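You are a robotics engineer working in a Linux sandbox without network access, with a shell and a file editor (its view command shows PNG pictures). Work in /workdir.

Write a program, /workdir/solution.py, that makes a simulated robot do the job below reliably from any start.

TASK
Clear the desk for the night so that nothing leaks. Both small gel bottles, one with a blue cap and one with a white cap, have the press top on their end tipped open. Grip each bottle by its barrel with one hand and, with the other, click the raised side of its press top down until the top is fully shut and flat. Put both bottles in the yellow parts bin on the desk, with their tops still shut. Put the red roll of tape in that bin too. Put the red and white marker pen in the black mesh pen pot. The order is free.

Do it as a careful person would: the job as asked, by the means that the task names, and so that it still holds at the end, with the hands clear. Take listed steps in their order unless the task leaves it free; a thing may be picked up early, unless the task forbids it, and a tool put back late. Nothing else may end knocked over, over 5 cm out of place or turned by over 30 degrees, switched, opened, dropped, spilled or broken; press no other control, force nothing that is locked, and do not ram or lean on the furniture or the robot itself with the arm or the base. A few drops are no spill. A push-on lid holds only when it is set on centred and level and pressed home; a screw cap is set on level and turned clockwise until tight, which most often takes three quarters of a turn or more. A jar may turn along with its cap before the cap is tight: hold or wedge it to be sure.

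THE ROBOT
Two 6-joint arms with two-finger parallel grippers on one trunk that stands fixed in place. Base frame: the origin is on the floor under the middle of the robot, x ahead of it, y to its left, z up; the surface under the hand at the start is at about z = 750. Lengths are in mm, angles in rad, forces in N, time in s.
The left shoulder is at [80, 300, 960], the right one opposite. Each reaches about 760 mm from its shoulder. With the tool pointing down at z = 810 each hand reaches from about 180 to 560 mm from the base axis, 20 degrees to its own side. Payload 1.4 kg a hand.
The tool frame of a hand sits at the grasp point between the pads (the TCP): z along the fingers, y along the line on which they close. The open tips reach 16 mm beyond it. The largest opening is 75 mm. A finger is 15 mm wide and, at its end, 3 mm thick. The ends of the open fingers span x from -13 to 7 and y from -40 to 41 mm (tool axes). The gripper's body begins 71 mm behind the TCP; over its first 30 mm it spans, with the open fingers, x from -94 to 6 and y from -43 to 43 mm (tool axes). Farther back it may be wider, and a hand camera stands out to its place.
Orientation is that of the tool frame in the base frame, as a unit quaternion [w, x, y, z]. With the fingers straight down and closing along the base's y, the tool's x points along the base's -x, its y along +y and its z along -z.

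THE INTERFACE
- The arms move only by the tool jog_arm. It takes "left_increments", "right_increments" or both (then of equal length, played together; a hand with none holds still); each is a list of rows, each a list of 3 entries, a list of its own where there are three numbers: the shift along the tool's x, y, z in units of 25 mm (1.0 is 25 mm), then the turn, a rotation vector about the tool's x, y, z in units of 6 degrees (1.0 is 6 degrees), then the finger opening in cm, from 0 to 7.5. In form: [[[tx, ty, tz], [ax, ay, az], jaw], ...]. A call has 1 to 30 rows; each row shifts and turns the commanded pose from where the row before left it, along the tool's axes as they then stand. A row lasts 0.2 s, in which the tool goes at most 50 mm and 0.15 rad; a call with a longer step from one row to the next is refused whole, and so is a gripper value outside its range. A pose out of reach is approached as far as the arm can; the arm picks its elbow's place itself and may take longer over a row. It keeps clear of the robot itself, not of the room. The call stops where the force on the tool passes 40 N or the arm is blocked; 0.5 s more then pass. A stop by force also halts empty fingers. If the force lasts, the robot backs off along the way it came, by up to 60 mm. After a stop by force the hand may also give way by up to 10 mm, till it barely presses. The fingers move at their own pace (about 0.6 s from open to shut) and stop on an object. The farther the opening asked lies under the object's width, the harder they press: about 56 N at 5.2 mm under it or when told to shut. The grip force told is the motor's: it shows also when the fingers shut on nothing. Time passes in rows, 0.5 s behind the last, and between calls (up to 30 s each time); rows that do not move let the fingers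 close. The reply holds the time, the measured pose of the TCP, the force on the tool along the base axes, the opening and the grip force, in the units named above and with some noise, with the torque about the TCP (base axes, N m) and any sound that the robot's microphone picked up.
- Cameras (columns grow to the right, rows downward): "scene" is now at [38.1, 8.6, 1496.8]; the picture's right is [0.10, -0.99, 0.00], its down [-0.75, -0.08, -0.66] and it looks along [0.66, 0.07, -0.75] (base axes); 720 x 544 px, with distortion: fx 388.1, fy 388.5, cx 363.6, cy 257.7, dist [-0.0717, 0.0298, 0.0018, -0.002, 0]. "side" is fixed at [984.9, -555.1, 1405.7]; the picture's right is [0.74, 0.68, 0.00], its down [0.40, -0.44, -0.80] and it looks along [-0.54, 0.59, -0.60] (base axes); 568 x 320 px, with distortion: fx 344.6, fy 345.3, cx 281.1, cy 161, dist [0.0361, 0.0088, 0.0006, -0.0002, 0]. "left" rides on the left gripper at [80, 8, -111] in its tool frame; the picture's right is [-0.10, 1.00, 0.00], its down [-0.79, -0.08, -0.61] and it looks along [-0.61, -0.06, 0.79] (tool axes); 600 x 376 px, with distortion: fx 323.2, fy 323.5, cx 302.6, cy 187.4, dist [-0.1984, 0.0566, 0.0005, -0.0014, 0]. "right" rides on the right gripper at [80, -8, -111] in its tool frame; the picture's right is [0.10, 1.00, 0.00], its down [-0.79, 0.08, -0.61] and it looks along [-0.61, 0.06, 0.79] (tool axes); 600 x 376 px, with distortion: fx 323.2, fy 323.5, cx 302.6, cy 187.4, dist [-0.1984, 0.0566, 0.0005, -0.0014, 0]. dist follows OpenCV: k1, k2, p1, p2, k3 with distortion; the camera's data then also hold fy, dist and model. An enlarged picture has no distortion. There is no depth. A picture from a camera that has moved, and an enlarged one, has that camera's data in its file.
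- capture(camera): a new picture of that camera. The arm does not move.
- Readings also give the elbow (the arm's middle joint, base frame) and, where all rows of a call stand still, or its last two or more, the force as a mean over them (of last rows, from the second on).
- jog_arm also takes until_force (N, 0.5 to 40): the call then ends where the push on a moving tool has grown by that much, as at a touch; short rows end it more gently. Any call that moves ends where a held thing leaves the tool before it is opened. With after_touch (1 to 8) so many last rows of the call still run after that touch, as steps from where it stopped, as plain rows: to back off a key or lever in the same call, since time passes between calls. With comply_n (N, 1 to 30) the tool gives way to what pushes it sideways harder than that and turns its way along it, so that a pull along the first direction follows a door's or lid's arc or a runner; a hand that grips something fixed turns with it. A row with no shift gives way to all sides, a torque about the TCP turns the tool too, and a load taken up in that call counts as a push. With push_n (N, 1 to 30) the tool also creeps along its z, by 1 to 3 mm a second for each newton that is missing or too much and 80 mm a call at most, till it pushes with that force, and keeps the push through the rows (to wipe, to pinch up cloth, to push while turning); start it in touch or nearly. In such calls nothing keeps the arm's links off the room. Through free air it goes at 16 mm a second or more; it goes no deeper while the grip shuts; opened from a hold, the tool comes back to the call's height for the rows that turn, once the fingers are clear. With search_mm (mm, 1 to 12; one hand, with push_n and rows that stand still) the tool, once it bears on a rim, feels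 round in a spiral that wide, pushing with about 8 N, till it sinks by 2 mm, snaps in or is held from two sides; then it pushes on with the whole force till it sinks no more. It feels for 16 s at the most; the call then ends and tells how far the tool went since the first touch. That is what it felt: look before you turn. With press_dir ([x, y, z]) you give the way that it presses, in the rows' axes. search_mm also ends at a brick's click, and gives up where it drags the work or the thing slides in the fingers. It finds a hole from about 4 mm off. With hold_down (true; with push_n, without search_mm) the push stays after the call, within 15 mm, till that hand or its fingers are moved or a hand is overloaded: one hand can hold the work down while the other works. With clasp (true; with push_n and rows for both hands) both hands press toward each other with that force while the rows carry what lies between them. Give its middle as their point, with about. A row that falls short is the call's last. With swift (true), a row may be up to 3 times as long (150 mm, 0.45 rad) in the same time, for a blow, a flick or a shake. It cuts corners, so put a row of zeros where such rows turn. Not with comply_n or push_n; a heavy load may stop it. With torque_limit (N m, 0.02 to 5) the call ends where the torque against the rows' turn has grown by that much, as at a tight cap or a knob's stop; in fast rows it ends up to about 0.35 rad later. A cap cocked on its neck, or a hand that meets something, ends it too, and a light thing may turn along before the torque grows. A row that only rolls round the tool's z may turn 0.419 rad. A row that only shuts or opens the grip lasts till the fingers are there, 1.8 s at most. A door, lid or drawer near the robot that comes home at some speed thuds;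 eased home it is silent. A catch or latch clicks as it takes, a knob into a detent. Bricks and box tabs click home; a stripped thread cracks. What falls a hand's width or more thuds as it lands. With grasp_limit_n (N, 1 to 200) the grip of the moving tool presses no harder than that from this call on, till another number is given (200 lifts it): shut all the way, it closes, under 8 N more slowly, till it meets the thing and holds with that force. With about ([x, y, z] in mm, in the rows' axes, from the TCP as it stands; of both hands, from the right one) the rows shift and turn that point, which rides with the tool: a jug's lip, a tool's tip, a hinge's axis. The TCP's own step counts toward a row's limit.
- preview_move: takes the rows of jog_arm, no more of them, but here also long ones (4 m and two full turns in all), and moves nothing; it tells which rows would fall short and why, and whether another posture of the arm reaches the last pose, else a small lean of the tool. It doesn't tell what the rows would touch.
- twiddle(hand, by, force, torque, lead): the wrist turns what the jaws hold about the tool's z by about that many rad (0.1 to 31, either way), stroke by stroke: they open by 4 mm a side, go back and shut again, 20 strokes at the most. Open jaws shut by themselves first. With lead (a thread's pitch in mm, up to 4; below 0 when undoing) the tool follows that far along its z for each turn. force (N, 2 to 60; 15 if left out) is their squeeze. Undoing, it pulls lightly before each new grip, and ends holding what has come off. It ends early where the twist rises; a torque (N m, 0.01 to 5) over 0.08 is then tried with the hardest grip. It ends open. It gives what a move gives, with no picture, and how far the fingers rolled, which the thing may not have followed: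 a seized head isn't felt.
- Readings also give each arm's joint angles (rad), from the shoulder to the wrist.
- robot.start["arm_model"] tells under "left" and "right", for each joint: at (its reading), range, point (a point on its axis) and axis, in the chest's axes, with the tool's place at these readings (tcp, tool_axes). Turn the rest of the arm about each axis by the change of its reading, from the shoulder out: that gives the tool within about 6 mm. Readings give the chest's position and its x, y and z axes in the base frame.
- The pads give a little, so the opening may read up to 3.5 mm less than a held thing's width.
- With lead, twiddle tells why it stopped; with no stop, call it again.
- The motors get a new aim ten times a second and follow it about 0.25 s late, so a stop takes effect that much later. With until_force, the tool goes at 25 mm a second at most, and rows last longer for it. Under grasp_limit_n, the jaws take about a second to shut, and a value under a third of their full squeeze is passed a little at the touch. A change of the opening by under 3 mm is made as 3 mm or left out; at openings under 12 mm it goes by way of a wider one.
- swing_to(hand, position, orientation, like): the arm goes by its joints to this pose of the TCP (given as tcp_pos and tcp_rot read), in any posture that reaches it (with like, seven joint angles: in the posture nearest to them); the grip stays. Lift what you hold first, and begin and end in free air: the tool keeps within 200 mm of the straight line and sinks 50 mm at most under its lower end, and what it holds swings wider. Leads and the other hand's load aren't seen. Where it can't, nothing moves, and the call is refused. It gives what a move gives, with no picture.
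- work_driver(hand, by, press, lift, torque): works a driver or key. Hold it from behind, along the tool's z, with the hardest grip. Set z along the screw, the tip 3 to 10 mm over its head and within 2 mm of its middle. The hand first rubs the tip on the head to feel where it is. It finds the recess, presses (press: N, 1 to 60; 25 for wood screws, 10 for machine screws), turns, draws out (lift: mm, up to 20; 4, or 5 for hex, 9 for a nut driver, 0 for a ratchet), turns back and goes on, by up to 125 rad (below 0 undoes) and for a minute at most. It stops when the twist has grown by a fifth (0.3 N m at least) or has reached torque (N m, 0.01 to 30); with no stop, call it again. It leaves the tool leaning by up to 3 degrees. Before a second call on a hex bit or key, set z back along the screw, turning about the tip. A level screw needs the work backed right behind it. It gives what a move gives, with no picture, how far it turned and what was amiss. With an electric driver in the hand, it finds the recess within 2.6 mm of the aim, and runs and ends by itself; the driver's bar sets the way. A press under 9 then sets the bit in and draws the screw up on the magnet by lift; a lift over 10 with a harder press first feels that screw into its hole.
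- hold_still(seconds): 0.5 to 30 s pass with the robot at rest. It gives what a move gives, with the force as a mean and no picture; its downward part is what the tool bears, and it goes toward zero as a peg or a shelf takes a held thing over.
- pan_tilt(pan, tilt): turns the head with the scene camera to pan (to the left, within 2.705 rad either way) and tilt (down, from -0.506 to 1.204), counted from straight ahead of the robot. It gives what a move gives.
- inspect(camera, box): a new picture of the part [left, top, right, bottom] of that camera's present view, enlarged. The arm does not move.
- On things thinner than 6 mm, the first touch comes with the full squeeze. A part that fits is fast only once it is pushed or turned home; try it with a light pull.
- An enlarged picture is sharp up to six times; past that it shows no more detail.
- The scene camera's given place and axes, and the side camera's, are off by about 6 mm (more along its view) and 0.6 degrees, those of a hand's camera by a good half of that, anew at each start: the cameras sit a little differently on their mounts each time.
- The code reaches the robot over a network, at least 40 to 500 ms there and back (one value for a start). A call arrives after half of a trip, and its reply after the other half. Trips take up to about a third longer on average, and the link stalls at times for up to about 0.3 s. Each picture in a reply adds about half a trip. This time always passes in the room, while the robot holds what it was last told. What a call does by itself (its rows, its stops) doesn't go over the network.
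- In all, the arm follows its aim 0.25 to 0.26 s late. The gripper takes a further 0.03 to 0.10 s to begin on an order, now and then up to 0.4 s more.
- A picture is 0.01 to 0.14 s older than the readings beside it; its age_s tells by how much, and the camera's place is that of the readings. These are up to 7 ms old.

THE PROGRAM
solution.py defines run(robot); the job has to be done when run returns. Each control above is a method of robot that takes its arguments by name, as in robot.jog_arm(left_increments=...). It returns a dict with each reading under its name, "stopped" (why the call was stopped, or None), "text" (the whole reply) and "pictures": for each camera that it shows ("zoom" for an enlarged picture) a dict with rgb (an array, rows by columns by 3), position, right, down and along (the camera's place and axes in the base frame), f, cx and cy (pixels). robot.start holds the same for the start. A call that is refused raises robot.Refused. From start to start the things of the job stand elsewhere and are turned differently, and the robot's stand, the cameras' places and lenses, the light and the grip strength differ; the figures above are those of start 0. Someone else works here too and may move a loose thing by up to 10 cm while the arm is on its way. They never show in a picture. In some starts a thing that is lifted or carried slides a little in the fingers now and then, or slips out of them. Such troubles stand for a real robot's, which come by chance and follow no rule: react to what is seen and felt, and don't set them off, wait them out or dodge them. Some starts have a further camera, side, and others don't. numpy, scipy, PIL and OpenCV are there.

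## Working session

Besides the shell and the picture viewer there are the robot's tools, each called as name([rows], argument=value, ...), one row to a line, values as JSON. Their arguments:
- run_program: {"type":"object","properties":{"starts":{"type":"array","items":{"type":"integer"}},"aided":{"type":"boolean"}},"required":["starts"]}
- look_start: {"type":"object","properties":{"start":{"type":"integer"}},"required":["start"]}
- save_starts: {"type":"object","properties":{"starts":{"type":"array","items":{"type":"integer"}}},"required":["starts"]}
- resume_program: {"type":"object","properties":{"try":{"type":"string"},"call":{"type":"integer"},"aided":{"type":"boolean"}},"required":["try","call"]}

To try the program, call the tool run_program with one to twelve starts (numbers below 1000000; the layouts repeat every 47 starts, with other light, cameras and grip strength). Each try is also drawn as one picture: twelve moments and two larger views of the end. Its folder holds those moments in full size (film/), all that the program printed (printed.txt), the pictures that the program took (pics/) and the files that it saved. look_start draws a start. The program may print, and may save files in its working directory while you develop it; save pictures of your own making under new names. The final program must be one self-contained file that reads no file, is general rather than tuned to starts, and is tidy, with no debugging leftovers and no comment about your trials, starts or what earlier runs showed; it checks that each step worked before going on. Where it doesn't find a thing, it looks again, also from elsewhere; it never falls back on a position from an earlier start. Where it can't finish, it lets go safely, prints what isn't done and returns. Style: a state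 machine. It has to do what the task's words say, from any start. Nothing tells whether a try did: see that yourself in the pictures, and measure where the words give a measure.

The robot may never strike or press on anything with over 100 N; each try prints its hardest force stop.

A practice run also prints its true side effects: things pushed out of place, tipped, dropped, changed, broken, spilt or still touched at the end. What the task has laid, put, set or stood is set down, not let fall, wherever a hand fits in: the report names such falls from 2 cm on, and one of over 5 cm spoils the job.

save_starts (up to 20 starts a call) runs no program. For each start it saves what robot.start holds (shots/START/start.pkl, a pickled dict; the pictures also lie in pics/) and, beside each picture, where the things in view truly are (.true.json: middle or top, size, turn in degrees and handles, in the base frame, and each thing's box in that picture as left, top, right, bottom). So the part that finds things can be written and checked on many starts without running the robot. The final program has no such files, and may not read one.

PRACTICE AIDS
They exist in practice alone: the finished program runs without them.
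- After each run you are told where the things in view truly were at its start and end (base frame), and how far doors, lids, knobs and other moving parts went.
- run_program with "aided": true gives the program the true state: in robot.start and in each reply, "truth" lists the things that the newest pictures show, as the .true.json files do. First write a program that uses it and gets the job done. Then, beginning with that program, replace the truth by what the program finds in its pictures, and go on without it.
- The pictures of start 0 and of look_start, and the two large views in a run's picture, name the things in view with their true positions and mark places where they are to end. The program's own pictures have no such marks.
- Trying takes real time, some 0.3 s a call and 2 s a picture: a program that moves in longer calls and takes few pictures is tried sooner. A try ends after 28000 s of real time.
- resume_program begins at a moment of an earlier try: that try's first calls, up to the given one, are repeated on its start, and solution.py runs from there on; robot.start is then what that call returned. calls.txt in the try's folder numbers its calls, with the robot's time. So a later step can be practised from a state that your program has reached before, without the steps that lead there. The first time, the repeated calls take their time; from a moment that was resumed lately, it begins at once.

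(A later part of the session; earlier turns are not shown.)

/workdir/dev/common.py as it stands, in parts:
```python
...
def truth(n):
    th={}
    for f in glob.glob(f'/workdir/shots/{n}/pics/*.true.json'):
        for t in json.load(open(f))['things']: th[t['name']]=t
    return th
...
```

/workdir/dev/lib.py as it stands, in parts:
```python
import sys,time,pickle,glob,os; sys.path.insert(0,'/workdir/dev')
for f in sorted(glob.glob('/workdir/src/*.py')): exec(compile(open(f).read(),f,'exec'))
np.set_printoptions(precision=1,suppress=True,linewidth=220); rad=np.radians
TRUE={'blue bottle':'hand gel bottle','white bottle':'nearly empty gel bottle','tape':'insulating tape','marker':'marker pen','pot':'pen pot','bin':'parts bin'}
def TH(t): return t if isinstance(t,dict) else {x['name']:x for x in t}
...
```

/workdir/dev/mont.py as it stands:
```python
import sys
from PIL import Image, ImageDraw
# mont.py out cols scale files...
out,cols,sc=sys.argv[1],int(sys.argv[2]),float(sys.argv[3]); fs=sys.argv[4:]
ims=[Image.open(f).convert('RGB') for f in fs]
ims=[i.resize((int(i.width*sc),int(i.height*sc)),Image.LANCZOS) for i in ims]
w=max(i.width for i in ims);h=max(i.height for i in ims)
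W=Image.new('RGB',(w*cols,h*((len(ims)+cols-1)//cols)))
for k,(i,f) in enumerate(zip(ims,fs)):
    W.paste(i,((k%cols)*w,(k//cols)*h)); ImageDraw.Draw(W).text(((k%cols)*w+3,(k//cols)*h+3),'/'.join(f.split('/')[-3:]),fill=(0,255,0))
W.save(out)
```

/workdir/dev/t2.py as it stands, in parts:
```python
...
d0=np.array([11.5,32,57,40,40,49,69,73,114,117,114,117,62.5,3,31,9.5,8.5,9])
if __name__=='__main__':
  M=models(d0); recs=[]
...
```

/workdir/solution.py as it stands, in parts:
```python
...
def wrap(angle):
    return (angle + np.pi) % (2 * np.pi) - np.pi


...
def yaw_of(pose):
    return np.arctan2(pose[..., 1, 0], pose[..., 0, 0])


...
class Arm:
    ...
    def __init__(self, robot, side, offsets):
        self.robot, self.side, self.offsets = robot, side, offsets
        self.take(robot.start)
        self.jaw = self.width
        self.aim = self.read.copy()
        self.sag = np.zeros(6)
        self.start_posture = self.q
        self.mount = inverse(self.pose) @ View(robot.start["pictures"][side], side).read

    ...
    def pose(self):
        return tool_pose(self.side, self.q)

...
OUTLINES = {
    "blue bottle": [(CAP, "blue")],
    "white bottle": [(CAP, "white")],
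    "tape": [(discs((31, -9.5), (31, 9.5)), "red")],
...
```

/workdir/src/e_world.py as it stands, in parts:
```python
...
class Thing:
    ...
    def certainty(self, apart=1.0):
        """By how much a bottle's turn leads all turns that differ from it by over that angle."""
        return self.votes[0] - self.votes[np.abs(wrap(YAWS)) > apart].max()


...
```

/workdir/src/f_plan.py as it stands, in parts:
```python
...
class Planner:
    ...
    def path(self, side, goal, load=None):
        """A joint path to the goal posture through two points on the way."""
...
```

```bash
cd /workdir && df -h . | tail -1 && cat > dev/hook.py <<'EOF'


# ======== dev hook (never part of the final program)
import pickle as _pk, time as _tm, traceback as _tb
_TRUE={'blue bottle':'hand gel bottle','white bottle':'nearly empty gel bottle','tape':'insulating tape','marker':'marker pen','pot':'pen pot','bin':'parts bin'}
np.set_printoptions(precision=1,suppress=True,linewidth=220)
def _pack(rep):
    rep=dict(rep)
    if rep.get('pictures'): rep['pictures']={k:{**p,'rgb':cv2.imencode('.png',p['rgb'])[1].tobytes()} for k,p in rep['pictures'].items()}
    return rep
class _Rec:
    def __init__(s,robot):
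        s._r=robot; s.start=robot.start; s.Refused=robot.Refused; s.truth={}; s.clock=0; s.n=0; s.pics=0
        s.f=None if getattr(robot,'replay',0) else open('rec.pkl','wb'); s.note('start',{},robot.start)
    def note(s,name,kw,rep):
        if isinstance(rep,dict):
            t=rep.get('truth') or {}
            s.truth.update(t if isinstance(t,dict) else {x['name']:x for x in t}); s.clock=rep.get('clock',s.clock); s.pics+=bool(rep.get('pictures'))
            if 'heard' in rep.get('text',''): print('      [%d] %s'%(s.n,rep['text'][rep['text'].index('heard'):][:40].split('\n')[0]))
            if rep.get('stopped'): print('      [%d] stopped: %s'%(s.n,rep['stopped']))
            rep=_pack(rep) if s.f else rep
        if s.f: _pk.dump((name,kw,rep),s.f); s.f.flush()
    def __getattr__(s,name):
        f=getattr(s._r,name)
        def call(**kw):
            s.n+=1
            try: rep=f(**kw)
            except s.Refused as e: print('      [%d] refused %s: %s'%(s.n,name,str(e)[:100])); s.note(name,kw,str(e)); raise
            s.note(name,kw,rep); return rep
        return call
def _errs(job):
    out=[]; tr=job.robot.truth
    for k,t in job.things.items():
        x=tr.get(_TRUE[k])
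        if t.pose is None: out.append(k[:2]+':?')
        elif x and not t.holder:
            d=t.pose[:3,3]-x['centre']; e='%s:%.0f,%.0f'%(k[:2],d[0],d[1])
            if abs(d[2])>3: e+=',z%.0f'%d[2]
            if t.kind in('bottle','marker','bin') and not t.inside: e+='/%.0f'%np.degrees(wrap(yaw_of(t.pose)-np.radians(x['yaw'])))
            if t.kind=='bottle' and not t.shut: e+='(%.2f)'%t.certainty()
            out.append(e)
    return ' '.join(out)
def _wrap(name):
    f=getattr(Job,name)
    def g(self):
        n0,t0=self.robot.n,_tm.process_time()
        try: return f(self)
        finally:
            p=self.plan; s=''
            if name=='choose':
                if p: s='%s %s %s cost %.0f at %s'%(type(p).__name__,p.side,p.thing.name,p.cost,p.thing.pose[:2,3])+(' -> %s %s'%(type(p.spot).__name__,p.rest[:3,3]) if isinstance(p,Move) else ' -> %s'%p.track[-1][:2,3] if isinstance(p,Slide) else '')
            else: s=_errs(self)+(' w%.1f'%self.arm.width if p else '')
            print('[%d-%d t%.0f cpu%.0f] %s %s'%(n0,self.robot.n,self.robot.clock,_tm.process_time()-t0,name,s),flush=True)
    g.__name__=name; setattr(Job,name,g)
for _n in 'survey calibrate settle search read_labels choose review approach grip transport set_down slide press let_go recover finish inspect_result check'.split():
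    if hasattr(Job,_n): _wrap(_n)
_run=run
def run(robot):
    rec=_Rec(robot)
    try: _run(rec)
    except Exception: print(_tb.format_exc()); raise
    finally: print('calls',rec.n,'pictures',rec.pics,'clock',rec.clock)
EOF
cat > dev/replay.py <<'EOF'
# replay a recorded try offline: python3 dev/replay.py runs/NNN_startS [own]  (own: use the try's own source)
import sys,pickle,glob,os,numpy as np,cv2
def load(d):
    f=open(glob.glob(d+'/**/rec.pkl',recursive=True)[0],'rb'); out=[]
    while 1:
        try: name,kw,rep=pickle.load(f)
        except EOFError: return out
        if isinstance(rep,dict) and rep.get('pictures'):
            for p in rep['pictures'].values(): p['rgb']=cv2.imdecode(np.frombuffer(p['rgb'],np.uint8),1)
        out.append((name,kw,rep))
class End(BaseException): pass
class Replay:
    replay=1
    class Refused(Exception): pass
    def __init__(s,d,upto=10**9): s.log=load(d); s.start=s.log[0][2]; s.i=0; s.upto=upto
    def __getattr__(s,name):
        def call(**kw):
            s.i+=1
            if s.i>=len(s.log) or s.i>s.upto: raise End('end at %d'%s.i)
            n,k,rep=s.log[s.i]
            if n!=name: raise End('diverged at %d: %s, was %s'%(s.i,name,n))
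            if isinstance(rep,str): raise s.Refused(rep)
            return rep
        return call
def replay(d,upto=10**9,src=None,pre=None):
    """returns (namespace, job)"""
    ns={}
    if src: exec(compile(open(src).read(),src,'exec'),ns)
    else:
        for f in sorted(glob.glob('/workdir/src/*.py'))+['/workdir/dev/hook.py']: exec(compile(open(f).read(),f,'exec'),ns)
    init=ns['Job'].__init__
    def keep(self,r): init(self,r); ns['job']=self
    ns['Job'].__init__=keep
    if pre: pre(ns)
    try: ns['run'](Replay(d,upto))
    except End as e: print(e)
    return ns,ns['job']
if __name__=='__main__': replay(sys.argv[1],src=sys.argv[2] if len(sys.argv)>2 else None)
EOF
cat > mk.sh <<'EOF'
#!/bin/bash
# mk.sh [final]: build solution.py (with dev hook unless 'final'); keep a copy in builds/
cd /workdir; mkdir -p builds
if [ "$1" = final ]; then cat src/*.py > solution.py; else cat src/*.py dev/hook.py > solution.py; fi
n=$(ls builds | wc -l); cp solution.py builds/$n.py; python3 -m py_compile solution.py && echo built builds/$n.py
EOF
chmod +x mk.sh && ./mk.sh; ls runs/013_start3
```

```text
/dev/vda        252G  2.3G   79G   3% /
built builds/0.py
calls.txt
film
film.png
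log.pkl
pics
printed.txt
solution.py
```

run_program(starts=[0,3], aided=true)

```text
start 0: the program ran to its end; ended at 665 s after 364 calls; force stops 0; side effects: none; picture: runs/016_start0/film.png
truly, at the start (base frame, mm): hand gel bottle middle [460.0, -241.0, 794.0], turned 152.0 degrees; blue press top middle [460.0, -241.0, 850.0], turned to 20.0 degrees (shut 0.0, open 20.0); parts bin middle [688.0, -98.0, 812.0], turned 123.0 degrees; nearly empty gel bottle middle [461.0, 109.0, 794.0], turned -15.0 degrees; white press top middle [461.0, 109.0, 850.0], turned to 20.0 degrees (shut 0.0, open 20.0); insulating tape middle [533.0, 287.0, 759.0], turned -173.0 degrees; marker pen middle [475.0, -59.0, 759.0], turned 53.0 degrees; pen pot middle [674.0, 137.0, 799.0], turned 102.0 degrees; gel bottle cap middle [460.0, -241.0, 836.0], turned 152.0 degrees; white gel bottle cap middle [461.0, 109.0, 836.0], turned -15.0 degrees; rechargeable battery middle [687.0, 379.0, 778.0], turned 95.0 degrees; rechargeable battery middle [687.0, 415.0, 778.0], turned 58.0 degrees; rechargeable battery middle [687.0, 451.0, 778.0], turned 21.0 degrees; battery rack middle [705.0, 415.0, 761.0], turned -90.0 degrees; rechargeable battery middle [723.0, 379.0, 778.0], turned -16.0 degrees; rechargeable battery middle [723.0, 415.0, 778.0], turned -53.0 degrees
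truly, at the end (base frame, mm): hand gel bottle middle [688.0, -78.0, 798.0], turned 107.0 degrees; blue press top middle [688.0, -78.0, 854.0], turned to 0.0 degrees (shut 0.0, open 20.0); parts bin middle [688.0, -90.0, 812.0], turned 124.0 degrees; nearly empty gel bottle middle [751.0, -63.0, 798.0], turned -167.0 degrees; white press top middle [751.0, -63.0, 854.0], turned to 0.0 degrees (shut 0.0, open 20.0); insulating tape middle [643.0, -117.0, 763.0], turned -120.0 degrees; marker pen middle [667.0, 136.0, 827.0], turned 12.0 degrees; pen pot middle [714.0, 147.0, 799.0], turned 97.0 degrees; rechargeable battery middle [687.0, 415.0, 778.0], turned 58.0 degrees; rechargeable battery middle [687.0, 379.0, 778.0], turned 95.0 degrees; rechargeable battery middle [687.0, 451.0, 778.0], turned 21.0 degrees; parts scale middle [580.0, -655.0, 759.0], turned -90.0 degrees; parts scale tare button middle [494.0, -710.0, 769.0], slid to -0.0 (shut 0.0, open 2.0)
truly, parts that move: blue press top turns from 0 (shut) to 20 (open) degrees: 20 at the start, -0 to 20 on the way, 0 at the end; white press top turns from 0 (shut) to 20 (open) degrees: 20 at the start, -0 to 20 on the way, 0 at the end; parts scale tare button slides from 0 (shut) to 2 (open) mm: -0 at the start, -0 to -0 on the way, -0 at the end; test button slides from 0 (shut) to 2 (open) mm: -0 at the start, -0 to -0 on the way, -0 at the end
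10/-1 w22.6
[272-281 t499 cpu0] set_down bl:-5,-8/7 wh:-12,-12 ta:-8,-7 ma:-8,-6/-1 po:-6,-10 bi:-9,-10/-1 w36.6
[281-284 t505 cpu1] review bl:-5,-7/7 wh:-12,-12 ta:-8,-7 ma:-8,-6/-1 po:-6,-10 bi:-9,-10/-1
[284-284 t505 cpu15] choose Slide right bin cost 9 at [ 679.1 -106.9] -> [ 628.8 -130.7]
[284-287 t525 cpu1] approach bl:-5,-7/7 wh:-11,-13 ta:-8,-7 ma:-8,-6/-1 po:-6,-10 bi:-9,-10/-1 w43.6
[287-298 t539 cpu0] grip bl:-5,-7/7 wh:-10,-15 ta:-6,-9 ma:-8,-6/-1 po:-6,-10 bi:-7,-13/-1 w2.8
[298-302 t545 cpu0] slide bl:-5,-7/7 wh:-10,-17 ta:-7,-11 ma:-8,-6/-1 po:-6,-10 bi:-7,-15/-1 w29.6
[302-305 t549 cpu1] review bl:-5,-7/7 wh:-11,-12 ta:-7,-11 ma:-8,-6/-1 po:-6,-10 bi:-9,-9/-1
[305-305 t549 cpu2] choose Move right blue bottle cost 39 at [444.6 -17.5] -> InBin [ 628.2 -108.2  798.5]
[305-307 t557 cpu0] approach bl:-6,-7/7 wh:-12,-12 ta:-7,-11 ma:-8,-6/-1 po:-6,-10 bi:-10,-10/-1 w47.6
[307-313 t566 cpu0] grip wh:-12,-12 ta:-7,-11 ma:-8,-6/-1 po:-6,-10 bi:-10,-10/-1 w22.4
[313-316 t572 cpu1] transport wh:-11,-12 ta:-7,-11 ma:-8,-6/-1 po:-6,-10 bi:-9,-9/-1 w22.4
[316-326 t585 cpu1] set_down bl:-10,-11 wh:-9,-12 ta:-7,-11 ma:-8,-6/-1 po:-6,-10 bi:-8,-8/-1 w36.4
[326-329 t591 cpu1] review bl:-10,-10 wh:-10,-12 ta:-7,-11 ma:-8,-6/-1 po:-6,-10 bi:-9,-9/-1
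[329-329 t591 cpu6] choose Slide right bin cost 15 at [ 624.4 -121.5] -> [ 677.6 -102.4]
[329-332 t603 cpu1] approach bl:-10,-10 wh:-10,-12 ta:-7,-11 ma:-8,-6/-1 po:-6,-10 bi:-9,-9/-1 w44.4
[332-336 t610 cpu0] grip bl:-10,-9 wh:-11,-11 ta:-8,-10 ma:-8,-6/-1 po:-6,-10 bi:-10,-8/-1 w2.8
[336-340 t617 cpu0] slide bl:-8,-12 wh:-9,-15 ta:-6,-13 ma:-8,-6/-1 po:-6,-10 bi:-8,-11/-1 w29.6
[340-343 t622 cpu1] review bl:-10,-11 wh:-11,-13 ta:-6,-13 ma:-8,-6/-1 po:-6,-10 bi:-10,-10/-1
[343-343 t622 cpu2] choose Move right marker cost 35 at [466.8 -64.7] -> InPot [661.8 124.3 823. ]
[343-345 t630 cpu1] approach bl:-11,-10 wh:-11,-13 ta:-6,-13 ma:-8,-6/-1 po:-6,-10 bi:-10,-10/-1 w41.6
[345-350 t638 cpu0] grip bl:-11,-10 wh:-11,-13 ta:-6,-13 po:-6,-10 bi:-10,-10/-1 w19.6
[350-354 t643 cpu1] transport bl:-10,-10 wh:-11,-13 ta:-6,-13 po:-6,-10 bi:-11,-11/-1 w19.6
[354-360 t656 cpu0] set_down bl:-10,-10 wh:-11,-13 ta:-6,-13 ma:-4,-10 po:-46,-20 bi:-11,-11/-1 w35.6
the pot has moved by 39 mm
[360-364 t663 cpu2] review bl:-10,-10 wh:-12,-13 ta:-6,-13 ma:27,-2 po:-8,-11 bi:-12,-11/-1
[364-364 t663 cpu0] choose 
[364-364 t663 cpu0] finish bl:-10,-10 wh:-12,-13 ta:-6,-13 ma:27,-2 po:-8,-11 bi:-12,-11/-1
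calls 364 pictures 62 clock 663.4

start 3: the program ran to its end; ended at 611 s after 365 calls; force stops 0; side effects: none; picture: runs/016_start3/film.png
truly, at the start (base frame, mm): hand gel bottle middle [556.0, -57.0, 794.0], turned 2.0 degrees; blue press top middle [556.0, -57.0, 850.0], turned to 20.0 degrees (shut 0.0, open 20.0); parts bin middle [645.0, 83.0, 812.0], turned 36.0 degrees; nearly empty gel bottle middle [396.0, 164.0, 794.0], turned -28.0 degrees; white press top middle [396.0, 164.0, 850.0], turned to 20.0 degrees (shut 0.0, open 20.0); insulating tape middle [296.0, 132.0, 759.0], turned -15.0 degrees; marker pen middle [410.0, 48.0, 759.0], turned -23.0 degrees; pen pot middle [571.0, 296.0, 799.0], turned 171.0 degrees; white gel bottle cap middle [396.0, 164.0, 836.0], turned -28.0 degrees; rechargeable battery middle [359.0, 400.0, 778.0], turned 140.0 degrees; rechargeable battery middle [385.0, 426.0, 778.0], turned 29.0 degrees; rechargeable battery middle [334.0, 426.0, 778.0], turned 103.0 degrees; rechargeable battery middle [359.0, 451.0, 778.0], turned -8.0 degrees; battery rack middle [346.0, 438.0, 761.0], turned -45.0 degrees; rechargeable battery middle [308.0, 451.0, 778.0], turned 66.0 degrees; rechargeable battery middle [334.0, 477.0, 778.0], turned -45.0 degrees
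truly, at the end (base frame, mm): hand gel bottle middle [630.0, 81.0, 798.0], turned -171.0 degrees; blue press top middle [630.0, 81.0, 854.0], turned to 0.0 degrees (shut 0.0, open 20.0); parts bin middle [645.0, 83.0, 812.0], turned 36.0 degrees; nearly empty gel bottle middle [673.0, 66.0, 798.0], turned -85.0 degrees; white press top middle [673.0, 66.0, 854.0], turned to 0.0 degrees (shut 0.0, open 20.0); insulating tape middle [624.0, 131.0, 763.0], turned 13.0 degrees; marker pen middle [557.0, 286.0, 817.0], turned 34.0 degrees; pen pot middle [595.0, 318.0, 799.0], turned 171.0 degrees; rechargeable battery middle [359.0, 400.0, 778.0], turned 140.0 degrees; rechargeable battery middle [385.0, 426.0, 778.0], turned 29.0 degrees; rechargeable battery middle [334.0, 426.0, 778.0], turned 103.0 degrees; rechargeable battery middle [359.0, 451.0, 778.0], turned -8.0 degrees; test button middle [442.0, 491.0, 786.0], slid to -0.0 (shut 0.0, open 2.0); rechargeable battery middle [308.0, 451.0, 778.0], turned 66.0 degrees; rechargeable battery middle [334.0, 477.0, 778.0], turned -45.0 degrees; battery tester lid middle [478.0, 527.0, 806.0], turned to -0.0 degrees (shut 0.0, open 125.0)
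truly, parts that move: blue press top turns from 0 (shut) to 20 (open) degrees: 20 at the start, -0 to 20 on the way, 0 at the end; white press top turns from 0 (shut) to 20 (open) degrees: 20 at the start, 0 to 20 on the way, 0 at the end; test button slides from 0 (shut) to 2 (open) mm: -0 at the start, -0 to -0 on the way, -0 at the end; battery tester lid turns from 0 (shut) to 125 (open) degrees: -0 at the start, -0 to -0 on the way, -0 at the end
-11,8 ma:-9,5/1 po:-15,8 bi:-11,8/1
[273-273 t439 cpu0] choose 
[273-279 t456 cpu1] read_labels bl:-15,4/-3(0.46) wh:-11,9 ta:-11,8 ma:-10,5/1 po:-15,8 bi:-11,8/1
[279-279 t456 cpu5] choose Station left blue bottle cost 21 at [298.7 160.7]
[279-281 t466 cpu1] approach bl:-15,4/-3(0.64) wh:-11,9 ta:-11,8 ma:-10,5/1 po:-15,8 bi:-11,8/1 w48.0
[281-284 t471 cpu0] grip bl:-11,4/-1(0.64) wh:-11,9 ta:-11,8 ma:-10,5/1 po:-15,8 bi:-11,8/1 w24.4
      [297] heard: click
[284-299 t488 cpu0] press bl:-12,4/-1 wh:-11,9 ta:-11,8 ma:-10,5/1 po:-15,8 bi:-11,8/1 w24.4
[299-304 t498 cpu0] let_go bl:-13,4/-1 wh:-11,9 ta:-11,8 ma:-10,5/1 po:-15,8 bi:-11,8/1 w48.4
[304-307 t503 cpu1] review bl:-13,4/-1 wh:-11,8 ta:-11,8 ma:-10,5/1 po:-15,8 bi:-11,8/1
[307-307 t503 cpu2] choose Move right blue bottle cost 46 at [297.7 159.9] -> InBin [695.8  26.4 798.5]
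[307-309 t512 cpu0] approach bl:-13,4/-1 wh:-11,9 ta:-11,8 ma:-10,5/1 po:-15,8 bi:-11,8/1 w48.1
[309-316 t518 cpu0] grip bl:-13,4/-1 wh:-11,9 ta:-11,8 ma:-10,5/1 po:-15,8 bi:-11,8/1 w48.1
trouble: the right hand did not get to the blue bottle
[316-320 t528 cpu0] recover bl:-13,4/-1 wh:-11,9 ta:-11,8 ma:-10,5/1 po:-15,8 bi:-11,8/1 w66.1
[320-321 t528 cpu1] review bl:-13,4/-1 wh:-11,9 ta:-11,8 ma:-10,5/1 po:-15,8 bi:-11,8/1
[321-321 t528 cpu2] choose Move left blue bottle cost 70 at [297.9 159.9] -> InBin [622.6  87.8 798.5]
[321-323 t536 cpu0] approach bl:-13,4/-1 wh:-11,9 ta:-11,8 ma:-10,5/1 po:-15,8 bi:-11,8/1 w48.4
[323-326 t541 cpu0] grip wh:-11,9 ta:-11,8 ma:-10,5/1 po:-15,8 bi:-11,8/1 w22.8
[326-329 t547 cpu0] transport wh:-11,8 ta:-11,8 ma:-10,5/1 po:-15,8 bi:-11,8/1 w22.8
[329-342 t565 cpu1] set_down bl:-5,7 wh:-11,9 ta:-11,8 ma:-9,5/1 po:-15,8 bi:-10,8/1 w36.6
[342-345 t570 cpu1] review bl:-5,7 wh:-11,8 ta:-11,8 ma:-9,5/1 po:-15,8 bi:-11,8/1
[345-345 t570 cpu2] choose Move right marker cost 30 at [400.5  52.6] -> InPot [549.6 291.3 823.5]
[345-347 t580 cpu0] approach bl:-5,7 wh:-11,8 ta:-11,8 ma:-10,5/1 po:-15,8 bi:-11,8/1 w42.1
[347-350 t585 cpu0] grip bl:-5,7 wh:-11,8 ta:-11,8 po:-15,8 bi:-11,8/1 w15.9
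[350-354 t590 cpu1] transport bl:-5,7 wh:-11,8 ta:-11,8 po:-15,8 bi:-11,8/1 w16.1
[354-361 t604 cpu0] set_down bl:-5,7 wh:-11,8 ta:-11,8 ma:-8,5 po:-39,-14 bi:-11,8/1 w36.0
the pot has moved by 31 mm
[361-365 t610 cpu1] review bl:-6,7 wh:-11,8 ta:-12,8 ma:4,27 po:-17,8 bi:-11,8/1
[365-365 t610 cpu0] choose 
[365-365 t610 cpu0] finish bl:-6,7 wh:-11,8 ta:-12,8 ma:4,27 po:-17,8 bi:-11,8/1
calls 365 pictures 62 clock 610.3
```

```bash
cd /workdir; cut -c1-170 runs/016_start0/printed.txt | head -70
```

```text
[0-7 t7 cpu9] survey bl:-10,7/8(0.11) wh:-5,1/-5(0.28) ta:-3,-0 ma:-10,5/-1 po:-17,-4 bi:-22,2/-0
[7-20 t60 cpu2] calibrate bl:-10,-6/8(0.51) wh:-5,-4/-5(0.97) ta:-3,-4 ma:-9,-4/-1 po:-8,-7 bi:-10,-5/-1
the tape has moved by 6 mm
[20-22 t60 cpu1] settle bl:-10,-5/8(0.54) wh:-6,-4/-5(1.36) ta:-8,-4 ma:-9,-3/-1 po:-8,-6 bi:-10,-4/-0
[22-22 t60 cpu14] choose Slide right bin cost 40 at [ 678.1 -102.4] -> [ 615.6 -120.2]
[22-24 t80 cpu0] approach bl:-7,-5/8(0.54) wh:-5,-2/-5(1.36) ta:-6,-2 ma:-7,-2/-1 po:-6,-4 bi:-6,-3/-0 w44.0
[24-27 t85 cpu0] grip bl:-7,-5/8(0.54) wh:-5,-2/-5(1.36) ta:-6,-2 ma:-7,-2/-1 po:-6,-4 bi:-6,-3/-0 w2.8
[27-31 t91 cpu0] slide bl:-7,-5/8(0.54) wh:-5,-2/-5(1.36) ta:-6,-2 ma:-7,-2/-1 po:-6,-4 bi:-2,-4/-1 w29.8
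[31-34 t96 cpu1] review bl:-8,-5/8(0.58) wh:-5,-2/-5(1.47) ta:-6,-2 ma:-7,-2/-1 po:-6,-4 bi:-8,-4/-0
[34-34 t96 cpu4] choose Move left tape cost 145 at [526.8 285.2] -> OnDesk [454.2  28.2 759.5]
[34-36 t104 cpu0] approach bl:-7,-7/8(0.58) wh:-3,-4/-5(1.47) ta:-3,-5 ma:-6,-4/-1 po:-4,-7 bi:-7,-7/-1 w33.2
[36-39 t109 cpu0] grip bl:-7,-7/8(0.58) wh:-3,-4/-5(1.47) ma:-6,-4/-1 po:-4,-7 bi:-7,-7/-1 w16.0
[39-42 t114 cpu1] transport bl:-8,-7/8(0.58) wh:-3,-4/-5(1.94) ma:-6,-4/-1 po:-5,-8 bi:-8,-7/-1 w16.0
[42-51 t123 cpu0] set_down bl:-8,-7/8(0.58) wh:-3,-5/-5(2.39) ta:-5,-5 ma:-7,-5/-1 po:-5,-8 bi:-8,-7/-1 w27.0
[51-54 t130 cpu1] review bl:-8,-7/8(0.63) wh:-3,-5/-5(2.45) ta:-6,-5 ma:-7,-5/-1 po:-6,-8 bi:-9,-7/-1
[54-54 t130 cpu3] choose Move right tape cost 104 at [456.   25.7] -> InBin [ 570.7 -155.8  774. ]
[54-56 t139 cpu1] approach bl:-8,-7/8(0.63) wh:-3,-5/5(2.39) ta:-6,-5 ma:-7,-5/-1 po:-5,-8 bi:-8,-7/-1 w32.8
[56-60 t145 cpu0] grip bl:-8,-7/8(0.63) wh:-3,-5/5(2.39) ma:-7,-5/-1 po:-5,-8 bi:-8,-7/-1 w16.0
[60-63 t150 cpu0] transport bl:-9,-8/8(0.63) wh:-4,-6/-5(3.09) ma:-7,-6/-1 po:-6,-10 bi:-8,-9/-1 w16.0
[63-73 t162 cpu0] set_down bl:-9,-8/8(0.63) wh:-4,-6/-5(3.36) ta:-8,-9 ma:-8,-6/-1 po:-6,-10 bi:-7,-9/-1 w26.8
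[73-76 t168 cpu0] review bl:-9,-8/8(0.69) wh:-4,-6/-5(3.48) ta:-8,-9 ma:-8,-6/-1 po:-6,-10 bi:-8,-9/-1
[76-76 t168 cpu5] choose Slide right bin cost 14 at [ 612.4 -126.6] -> [ 678.1 -102. ]
[76-78 t177 cpu0] approach bl:-9,-8/8(0.69) wh:-4,-6/-5(3.70) ta:-8,-9 ma:-8,-6/-1 po:-6,-10 bi:-7,-8/-1 w43.8
[78-84 t185 cpu0] grip bl:-9,-8/8(0.69) wh:-4,-6/-5(3.70) ta:-9,-8 ma:-8,-6/-1 po:-6,-10 bi:-8,-8/-1 w2.8
[84-90 t193 cpu0] slide bl:-9,-8/8(0.69) wh:-4,-6/-5(3.70) ta:-7,-7 ma:-8,-6/-1 po:-6,-10 bi:-7,-7/-1 w29.6
[90-93 t198 cpu1] review bl:-9,-8/8(0.74) wh:-4,-6/-5(3.81) ta:-7,-7 ma:-8,-6/-1 po:-6,-10 bi:-10,-9/-1
[93-93 t198 cpu13] choose Move left white bottle cost 38 at [457.3 103.1] -> OnDesk [466.8 102.5 794.5]
[93-95 t216 cpu0] approach bl:-9,-7/8(0.95) wh:-4,-5/-5(3.98) ta:-7,-7 ma:-8,-5/-1 po:-6,-9 bi:-10,-8/-1 w48.0
[95-103 t227 cpu0] grip bl:-9,-7/8(0.95) ta:-7,-7 ma:-8,-5/-1 po:-6,-9 bi:-10,-8/-1 w22.4
[103-106 t231 cpu0] transport bl:-9,-7/8(0.95) ta:-7,-7 ma:-8,-5/-1 po:-6,-9 bi:-10,-8/-1 w22.4
[106-116 t242 cpu1] set_down bl:-9,-8/8(0.95) wh:-3,-3/-4(4.16) ta:-7,-7 ma:-8,-5/-1 po:-6,-9 bi:-10,-9/-1 w36.4
[116-119 t248 cpu0] review bl:-9,-8/8(0.99) wh:-4,-5/-4(4.21) ta:-7,-7 ma:-8,-6/-1 po:-6,-10 bi:-10,-9/-1
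[119-119 t248 cpu3] choose Station left white bottle cost 19 at [468.8 103.1]
[119-121 t255 cpu0] approach bl:-9,-8/8(0.99) wh:-3,-6/-4(4.32) ta:-7,-8 ma:-7,-6/-1 po:-5,-10 bi:-10,-10/-1 w48.4
[121-128 t265 cpu0] grip bl:-9,-8/8(0.99) wh:-4,-6/-4(4.32) ta:-7,-8 ma:-7,-6/-1 po:-5,-10 bi:-10,-10/-1 w24.4
      [161] heard: click
[128-164 t306 cpu1] press bl:-9,-8/8(0.99) wh:-3,-6/-4 ta:-8,-7 ma:-8,-6/-1 po:-6,-10 bi:-10,-9/-1 w24.4
[164-169 t316 cpu0] let_go bl:-9,-8/8(0.99) wh:-3,-6/-4 ta:-8,-7 ma:-8,-6/-1 po:-6,-10 bi:-10,-9/-1 w48.4
[169-172 t321 cpu0] review bl:-9,-8/8(1.04) wh:-5,-7/-4 ta:-8,-7 ma:-8,-6/-1 po:-6,-10 bi:-10,-9/-1
[172-172 t321 cpu1] choose Move right white bottle cost 37 at [469.2 101.2] -> InBin [744.9 -86.7 798.5]
[172-175 t328 cpu0] approach bl:-9,-8/8(1.04) wh:-5,-7/-4 ta:-8,-7 ma:-8,-6/-1 po:-6,-10 bi:-10,-9/-1 w47.8
[175-182 t338 cpu0] grip bl:-9,-8/8(1.04) ta:-8,-7 ma:-8,-6/-1 po:-6,-10 bi:-10,-9/-1 w22.4
[182-186 t342 cpu1] transport bl:-9,-8/8(1.26) ta:-8,-7 ma:-8,-6/-1 po:-6,-10 bi:-10,-9/-1 w22.4
[186-196 t356 cpu0] set_down bl:-9,-8/8(1.26) wh:-6,-16 ta:-8,-7 ma:-8,-6/-1 po:-6,-10 bi:-10,-9/-1 w36.4
[196-199 t362 cpu1] review bl:-9,-8/8(1.31) wh:-11,-12 ta:-8,-7 ma:-8,-6/-1 po:-6,-10 bi:-10,-9/-1
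[199-199 t362 cpu7] choose Move right blue bottle cost 36 at [ 450.9 -249.2] -> OnDesk [ 459.6 -230.   794.5]
[199-201 t373 cpu0] approach bl:-9,-8/8(1.47) wh:-12,-12 ta:-8,-7 ma:-8,-6/-1 po:-6,-10 bi:-11,-9/-1 w48.4
[201-210 t384 cpu0] grip wh:-12,-12 ta:-8,-7 ma:-8,-6/-1 po:-6,-10 bi:-11,-9/-1 w22.6
[210-213 t390 cpu0] transport wh:-11,-12 ta:-8,-7 ma:-8,-6/-1 po:-6,-10 bi:-9,-10/-1 w22.6
[213-224 t402 cpu0] set_down bl:-8,-7/8(1.68) wh:-11,-12 ta:-7,-7 ma:-8,-6/-1 po:-6,-10 bi:-8,-10/-1 w36.6
[224-227 t407 cpu1] review bl:-9,-8/8(1.85) wh:-11,-12 ta:-8,-7 ma:-8,-6/-1 po:-6,-10 bi:-9,-10/-1
[227-227 t407 cpu5] choose Station right blue bottle cost 18 at [ 462.2 -228.5]
[227-229 t416 cpu0] approach bl:-9,-8/8(2.04) wh:-11,-13 ta:-8,-7 ma:-8,-6/-1 po:-6,-10 bi:-9,-10/-1 w47.6
[229-234 t424 cpu0] grip bl:-11,-8/7(2.04) wh:-11,-13 ta:-8,-7 ma:-8,-6/-1 po:-6,-10 bi:-9,-10/-1 w25.2
      [247] heard: click
[234-250 t445 cpu0] press bl:-10,-7/7 wh:-11,-12 ta:-8,-7 ma:-8,-6/-1 po:-6,-10 bi:-8,-10/-1 w25.2
[250-255 t456 cpu0] let_go bl:-11,-7/7 wh:-11,-12 ta:-8,-7 ma:-8,-6/-1 po:-6,-10 bi:-8,-10/-1 w48.0
[255-258 t461 cpu1] review bl:-9,-8/7 wh:-12,-13 ta:-8,-7 ma:-8,-6/-1 po:-6,-10 bi:-9,-10/-1
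[258-258 t461 cpu6] choose Move right blue bottle cost 108 at [ 465.9 -228.7] -> OnDesk [444.  -20.7 794.5]
[258-260 t471 cpu0] approach bl:-9,-7/7 wh:-12,-12 ta:-8,-7 ma:-8,-6/-1 po:-6,-10 bi:-9,-10/-1 w48.0
[260-269 t482 cpu0] grip wh:-12,-12 ta:-8,-7 ma:-8,-6/-1 po:-6,-10 bi:-9,-10/-1 w22.6
[269-272 t490 cpu1] transport wh:-12,-13 ta:-8,-7 ma:-8,-6/-1 po:-6,-10 bi:-9,-10/-1 w22.6
[272-281 t499 cpu0] set_down bl:-5,-8/7 wh:-12,-12 ta:-8,-7 ma:-8,-6/-1 po:-6,-10 bi:-9,-10/-1 w36.6
[281-284 t505 cpu1] review bl:-5,-7/7 wh:-12,-12 ta:-8,-7 ma:-8,-6/-1 po:-6,-10 bi:-9,-10/-1
[284-284 t505 cpu15] choose Slide right bin cost 9 at [ 679.1 -106.9] -> [ 628.8 -130.7]
[284-287 t525 cpu1] approach bl:-5,-7/7 wh:-11,-13 ta:-8,-7 ma:-8,-6/-1 po:-6,-10 bi:-9,-10/-1 w43.6
[287-298 t539 cpu0] grip bl:-5,-7/7 wh:-10,-15 ta:-6,-9 ma:-8,-6/-1 po:-6,-10 bi:-7,-13/-1 w2.8
[298-302 t545 cpu0] slide bl:-5,-7/7 wh:-10,-17 ta:-7,-11 ma:-8,-6/-1 po:-6,-10 bi:-7,-15/-1 w29.6
[302-305 t549 cpu1] review bl:-5,-7/7 wh:-11,-12 ta:-7,-11 ma:-8,-6/-1 po:-6,-10 bi:-9,-9/-1
[305-305 t549 cpu2] choose Move right blue bottle cost 39 at [444.6 -17.5] -> InBin [ 628.2 -108.2  798.5]
```

View /workdir/runs/016_start0/film.png

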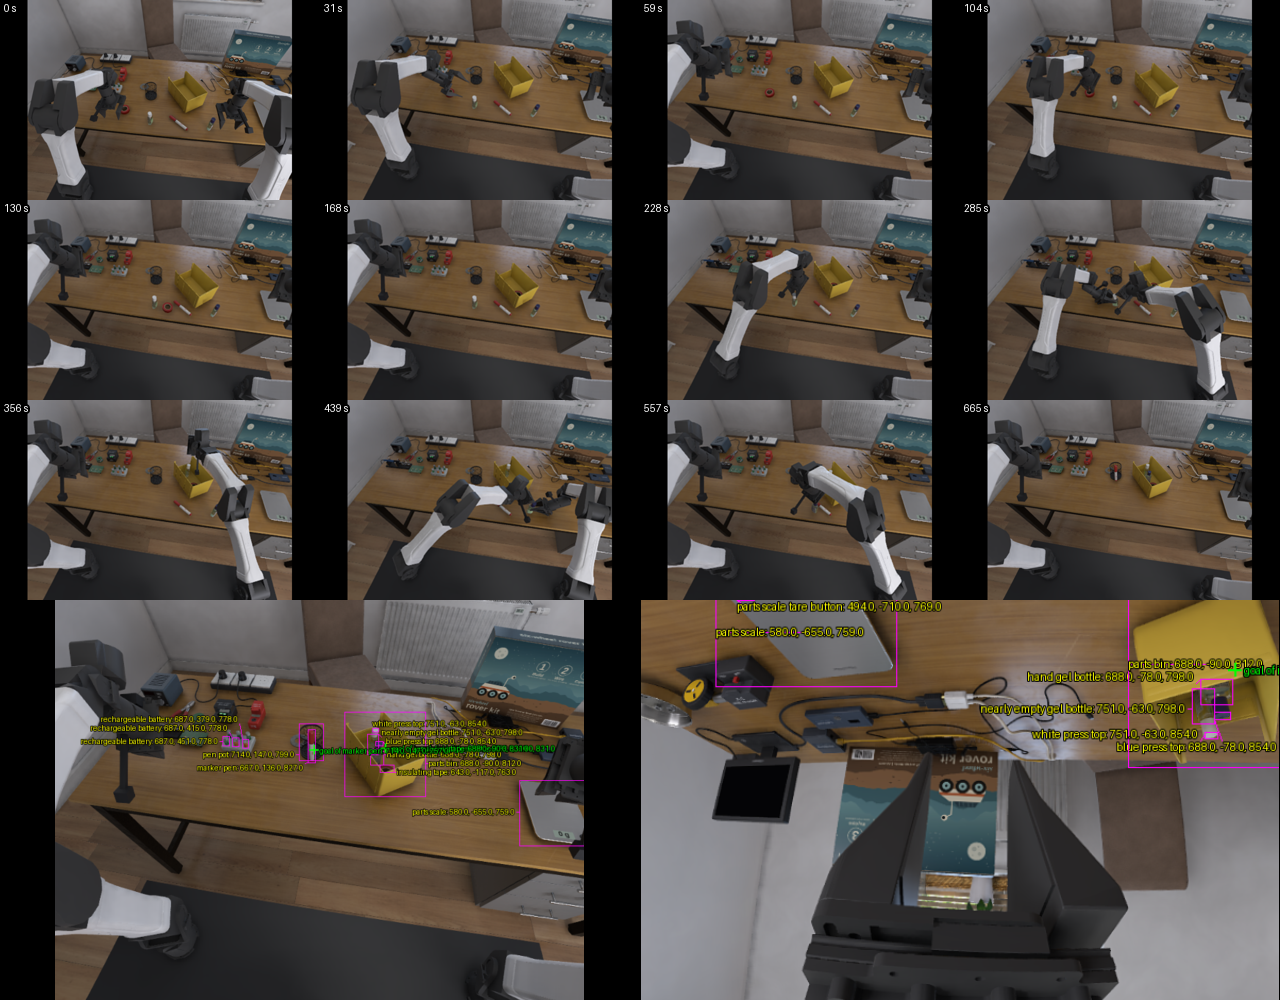

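```bash
cd /workdir && ls runs/016_start0 && cut -c1-150 runs/016_start3/printed.txt | head -62 | grep -v -e review -e approach; cat > dev/r1.py <<'EOF'
import sys; sys.path.insert(0,'/workdir/dev')
from replay import *
def pre(ns):
    f=ns['Job'].set_down
    def g(self):
        p=self.plan
        if p.thing.kind=='marker': print('ABOVE',p.above[:3,3],'PUT',p.put[:3,3],'pot',p.spot.container.pose[:3,3])
        return f(self)
    ns['Job'].set_down=g
ns,job=replay('runs/016_start0',pre=pre)
EOF
OMP_NUM_THREADS=1 python3 dev/r1.py | grep -e ABOVE -e diverged -e calls
```

```text
calls.txt
film
film.png
pics
printed.txt
solution.py
[0-7 t6 cpu7] survey bl:2,4/-52(0.00) wh:0,4/-2(0.25) ta:1,5 ma:5,5/1 po:-6,2 bi:-9,1/-0
[7-20 t52 cpu2] calibrate bl:-10,6/-42(0.23) wh:-14,4/-2(0.86) ta:-14,2 ma:-11,6/1 po:-22,5 bi:-20,7/0
the tape has moved by 9 mm
the marker has moved by 10 mm
[20-23 t52 cpu3] settle bl:-13,3/-42(0.30) wh:-15,2/8(1.00) ta:-23,-2 ma:-21,0/1 po:-22,2 bi:-21,3/0
[23-23 t52 cpu2] choose Move left tape cost 110 at [273.  129.7] -> InBin [608.9 132.8 774.5]
[26-30 t67 cpu0] grip bl:-13,3/-42(0.30) wh:-16,2/-2(1.73) ma:-19,1/1 po:-22,2 bi:-21,4/0 w15.8
[30-33 t73 cpu1] transport bl:-10,3/-12(0.42) wh:-14,2/-2(1.73) ma:-17,1/1 po:-20,4 bi:-16,4/0 w15.8
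[33-43 t84 cpu0] set_down bl:-10,3/-12(0.42) wh:-13,2/-2(1.73) ta:-13,3 ma:-17,1/1 po:-19,4 bi:-15,4/0 w26.6
[46-46 t90 cpu9] choose Move right blue bottle cost 80 at [546.2 -55. ] -> OnDesk [456.7  76.1 794.5]
[48-53 t110 cpu0] grip wh:-12,4/-2(1.79) ta:-13,8 ma:-13,3/1 po:-18,7 bi:-12,8/1 w22.5
[53-56 t116 cpu1] transport wh:-12,6/-2(1.36) ta:-13,10 ma:-13,5/1 po:-17,9 bi:-12,10/1 w22.5
[56-67 t127 cpu0] set_down bl:-10,3/-12(0.55) wh:-12,6/-2(1.36) ta:-12,10 ma:-13,5/1 po:-17,9 bi:-12,10/1 w36.4
[70-70 t133 cpu11] choose Move left blue bottle cost 50 at [455.8  77.6] -> OnDesk [305.1 161.5 794.5]
[72-78 t156 cpu0] grip wh:-11,6/-2(1.42) ta:-13,10 ma:-12,6/1 po:-17,10 bi:-12,10/1 w22.8
[78-81 t159 cpu0] transport wh:-11,6/-2(1.80) ta:-12,9 ma:-12,6/1 po:-16,10 bi:-12,9/1 w22.8
[81-88 t167 cpu0] set_down bl:-12,3/-12(0.94) wh:-11,6/-2(2.17) ta:-12,9 ma:-11,6/1 po:-16,9 bi:-12,9/1 w36.8
[91-91 t171 cpu12] choose Move left white bottle cost 36 at [384.7 169.7] -> OnDesk [386.4 169.9 794.5]
[93-99 t194 cpu0] grip bl:-13,3/-2(1.06) ta:-12,9 ma:-11,5/1 po:-16,9 bi:-11,9/1 w22.3
[99-102 t199 cpu0] transport bl:-13,2/-2(1.25) ta:-12,8 ma:-11,5/1 po:-16,8 bi:-12,8/1 w22.3
[102-109 t205 cpu1] set_down bl:-13,3/-2(1.45) wh:-11,5/-2(2.71) ta:-12,9 ma:-11,5/1 po:-16,8 bi:-12,8/1 w37.4
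[112-112 t210 cpu4] choose Station left white bottle cost 20 at [383.  169.4]
[114-118 t225 cpu0] grip bl:-13,2/-2(1.63) wh:-13,4/-2(3.04) ta:-11,8 ma:-10,5/1 po:-15,8 bi:-11,8/1 w24.4
      [155] heard: click
[118-157 t264 cpu1] press bl:-13,2/-2(1.63) wh:-11,5/-2 ta:-12,7 ma:-10,5/1 po:-15,7 bi:-12,7/1 w24.4
[157-162 t274 cpu0] let_go bl:-13,2/-2(1.63) wh:-11,5/-2 ta:-12,7 ma:-10,5/1 po:-15,7 bi:-12,7/1 w48.3
[165-165 t279 cpu1] choose Move left white bottle cost 26 at [381.7 167.2] -> InBin [657.3  76.6 798.5]
[167-172 t290 cpu0] grip bl:-13,2/-2(1.66) ta:-12,7 ma:-10,4/1 po:-15,7 bi:-12,7/1 w22.5
[172-176 t294 cpu1] transport bl:-14,2/-2(1.67) ta:-12,7 ma:-10,4/1 po:-15,7 bi:-12,7/1 w22.5
[176-189 t312 cpu1] set_down bl:-14,2/-2(1.67) wh:-7,10 ta:-12,7 ma:-10,4/1 po:-15,7 bi:-12,7/1 w36.4
[192-192 t317 cpu5] choose Station left blue bottle cost 18 at [302.3 160.7]
[194-201 t336 cpu0] grip bl:-10,3/-0(1.82) wh:-11,7 ta:-12,7 ma:-10,4/1 po:-15,7 bi:-12,7/1 w24.3
[201-250 t387 cpu1] press bl:-11,4/1(0.00) wh:-11,8 ta:-11,8 ma:-10,4/1 po:-15,7 bi:-11,7/1 w24.3
trouble: the top of the blue bottle did not click
[250-258 t406 cpu2] recover bl:-12,4/1(0.00) wh:-11,8 ta:-11,8 ma:-10,4/1 po:-15,7 bi:-11,7/1 w42.3
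[259-259 t406 cpu0] choose 
the blue bottle has moved by 12 mm
[259-264 t417 cpu1] read_labels bl:-1,4/-103(0.00) wh:-11,8 ta:-11,7 ma:-10,4/1 po:-15,7 bi:-11,7/1
[264-264 t417 cpu0] choose 
the blue bottle has moved by 13 mm
[264-269 t427 cpu1] read_labels bl:-15,3/-103(0.00) wh:-11,8 ta:-11,7 ma:-10,4/1 po:-15,7 bi:-11,7/1
[269-269 t427 cpu0] choose 
[269-273 t439 cpu1] read_labels bl:-15,3/-13(0.22) wh:-11,8 ta:-11,8 ma:-9,5/1 po:-15,8 bi:-11,8/1
[273-273 t439 cpu0] choose 
[273-279 t456 cpu1] read_labels bl:-15,4/-3(0.46) wh:-11,9 ta:-11,8 ma:-10,5/1 po:-15,8 bi:-11,8/1
[279-279 t456 cpu5] choose Station left blue bottle cost 21 at [298.7 160.7]
[281-284 t471 cpu0] grip bl:-11,4/-1(0.64) wh:-11,9 ta:-11,8 ma:-10,5/1 po:-15,8 bi:-11,8/1 w24.4Traceback (most recent call last):
  File "/workdir/dev/r1.py", line 10, in <module>
    ns,job=replay('runs/016_start0',pre=pre)
           ~~~~~~^^^^^^^^^^^^^^^^^^^^^^^^^^^
  File "/workdir/dev/replay.py", line 35, in replay
    try: ns['run'](Replay(d,upto))
                   ~~~~~~^^^^^^^^
  File "/workdir/dev/replay.py", line 15, in __init__
    def __init__(s,d,upto=10**9): s.log=load(d); s.start=s.log[0][2]; s.i=0; s.upto=upto
                                        ~~~~^^^
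  File "/workdir/dev/replay.py", line 4, in load
    f=open(glob.glob(d+'/**/rec.pkl',recursive=True)[0],'rb'); out=[]
           ~~~~~~~~~~~~~~~~~~~~~~~~~~~~~~~~~~~~~~~~~^^^
IndexError: list index out of range
```

```bash
cd /workdir && ls -la runs/008_start3/*.pkl; ls runs/016_start0/pics | head -12; ls runs/016_start0/pics | wc -l; du -sh runs/016_start0; head -12 runs/016_start0/calls.txt | cut -c1-200; sed -n '128,166p' runs/016_start0/calls.txt | cut -c1-220
```

```text
-rw-r--r-- 1 agent agent 39335914 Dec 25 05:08 runs/008_start3/data.pkl
-rw-r--r-- 1 agent agent      196 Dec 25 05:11 runs/008_start3/x.pkl
000_left.json
000_left.png
000_right.json
000_right.png
000_scene.json
000_scene.png
000_side.json
000_side.png
007_scene.json
007_scene.png
008_zoom.json
008_zoom.png
130
31M	runs/016_start0
1 1.6 s pan_tilt
2 2.5 s swing_to
3 4.4 s jog_arm
4 5.3 s swing_to
5 7.3 s jog_arm
6 7.5 s capture
7 8.3 s inspect
8 23.9 s jog_arm
9 24.1 s capture
10 31.3 s jog_arm
11 33.4 s jog_arm
12 33.6 s capture
128 264.7 s jog_arm
129 269.7 s jog_arm
130 270.8 s jog_arm
131 271.7 s jog_arm
132 271.9 s inspect
133 273.3 s jog_arm
134 274.2 s jog_arm
135 275.1 s jog_arm
136 276.0 s jog_arm
137 277.1 s jog_arm
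138 278.1 s jog_arm
139 279.0 s jog_arm
140 279.9 s jog_arm
141 280.8 s jog_arm
142 282.1 s jog_arm
143 283.4 s jog_arm
144 284.7 s jog_arm
145 286.0 s jog_arm
146 287.3 s jog_arm
147 288.4 s jog_arm
148 289.5 s jog_arm
149 290.4 s jog_arm
150 290.6 s inspect
151 292.1 s jog_arm
152 293.0 s jog_arm
153 293.9 s jog_arm
154 294.8 s jog_arm
155 295.7 s jog_arm
156 296.8 s jog_arm
157 298.1 s jog_arm
158 299.4 s jog_arm
159 300.7 s jog_arm
160 302.0 s jog_arm
161 303.3 s jog_arm
162 304.4 s jog_arm
163 305.6 s jog_arm
164 306.5 s jog_arm
165 307.6 s jog_arm
166 312.5 s jog_arm
```

```bash
cd /workdir && python3 - <<'EOF'
s=open('dev/hook.py').read()
s=s.replace("'rgb':cv2.imencode('.png',p['rgb'])[1].tobytes()}","'rgb':None}")
s=s.replace("_run=run\n","""_run=run
_log=[]
def print(*a,**k):
    line=' '.join(map(str,a)); _log.append(line)
    if _QUIET[0] and (line.startswith('[') or line.startswith('   ')): return
    __builtins__['print'](line) if isinstance(__builtins__,dict) else __builtins__.print(line)
_QUIET=[False]
""")
s=s.replace("    rec=_Rec(robot)\n","    rec=_Rec(robot); _QUIET[0]=bool(rec.f)\n")
s=s.replace("    finally: print('calls',rec.n,'pictures',rec.pics,'clock',rec.clock)","    finally:\n        print('calls',rec.n,'pictures',rec.pics,'clock',rec.clock)\n        if rec.f: open('log.txt','w').write('\\n'.join(_log)+'\\n')")
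open('dev/hook.py','w').write(s)
s=open('dev/replay.py').read()
s=s.replace("out=[]\n","out=[]; pics=sorted(glob.glob(d+'/pics/*.png'),key=lambda p:int(os.path.basename(p).split('_')[0])); pics=[p for p in pics if '/000_' not in p]\n")
s=s.replace("for p in rep['pictures'].values(): p['rgb']=cv2.imdecode(np.frombuffer(p['rgb'],np.uint8),1)","for k,p in rep['pictures'].items(): p['file']=d+'/pics/000_%s.png'%k if name=='start' else pics.pop(0); p['rgb']=cv2.imread(p['file'])[...,::-1].copy()")
open('dev/replay.py','w').write(s)
EOF
ls runs/016_start0/pics/*.png | sed -n '26,36p'; ls runs/016_start3/pics/*.png | sed -n '30,45p'
```

```text
runs/016_start0/pics/130_left.png
runs/016_start0/pics/141_left.png
runs/016_start0/pics/144_zoom.png
runs/016_start0/pics/147_left.png
runs/016_start0/pics/159_zoom.png
runs/016_start0/pics/178_zoom.png
runs/016_start0/pics/202_zoom.png
runs/016_start0/pics/204_right.png
runs/016_start0/pics/205_zoom.png
runs/016_start0/pics/216_right.png
runs/016_start0/pics/217_zoom.png
runs/016_start3/pics/136_zoom.png
runs/016_start3/pics/138_left.png
runs/016_start3/pics/150_zoom.png
runs/016_start3/pics/171_zoom.png
runs/016_start3/pics/194_zoom.png
runs/016_start3/pics/196_left.png
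runs/016_start3/pics/205_left.png
runs/016_start3/pics/206_zoom.png
runs/016_start3/pics/220_left.png
runs/016_start3/pics/223_zoom.png
runs/016_start3/pics/226_left.png
runs/016_start3/pics/236_zoom.png
runs/016_start3/pics/253_zoom.png
runs/016_start3/pics/270_zoom.png
runs/016_start3/pics/295_zoom.png
runs/016_start3/pics/297_zoom.png
```

```bash
cd /workdir && python3 dev/mont.py /tmp/m.png 3 0.8 runs/016_start0/pics/{144,159,178}_zoom.png runs/016_start3/pics/{236,253,270}_zoom.png && ls -la /tmp/m.png
```

```text
-rw-r--r-- 1 agent agent 1340025 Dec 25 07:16 /tmp/m.png
```

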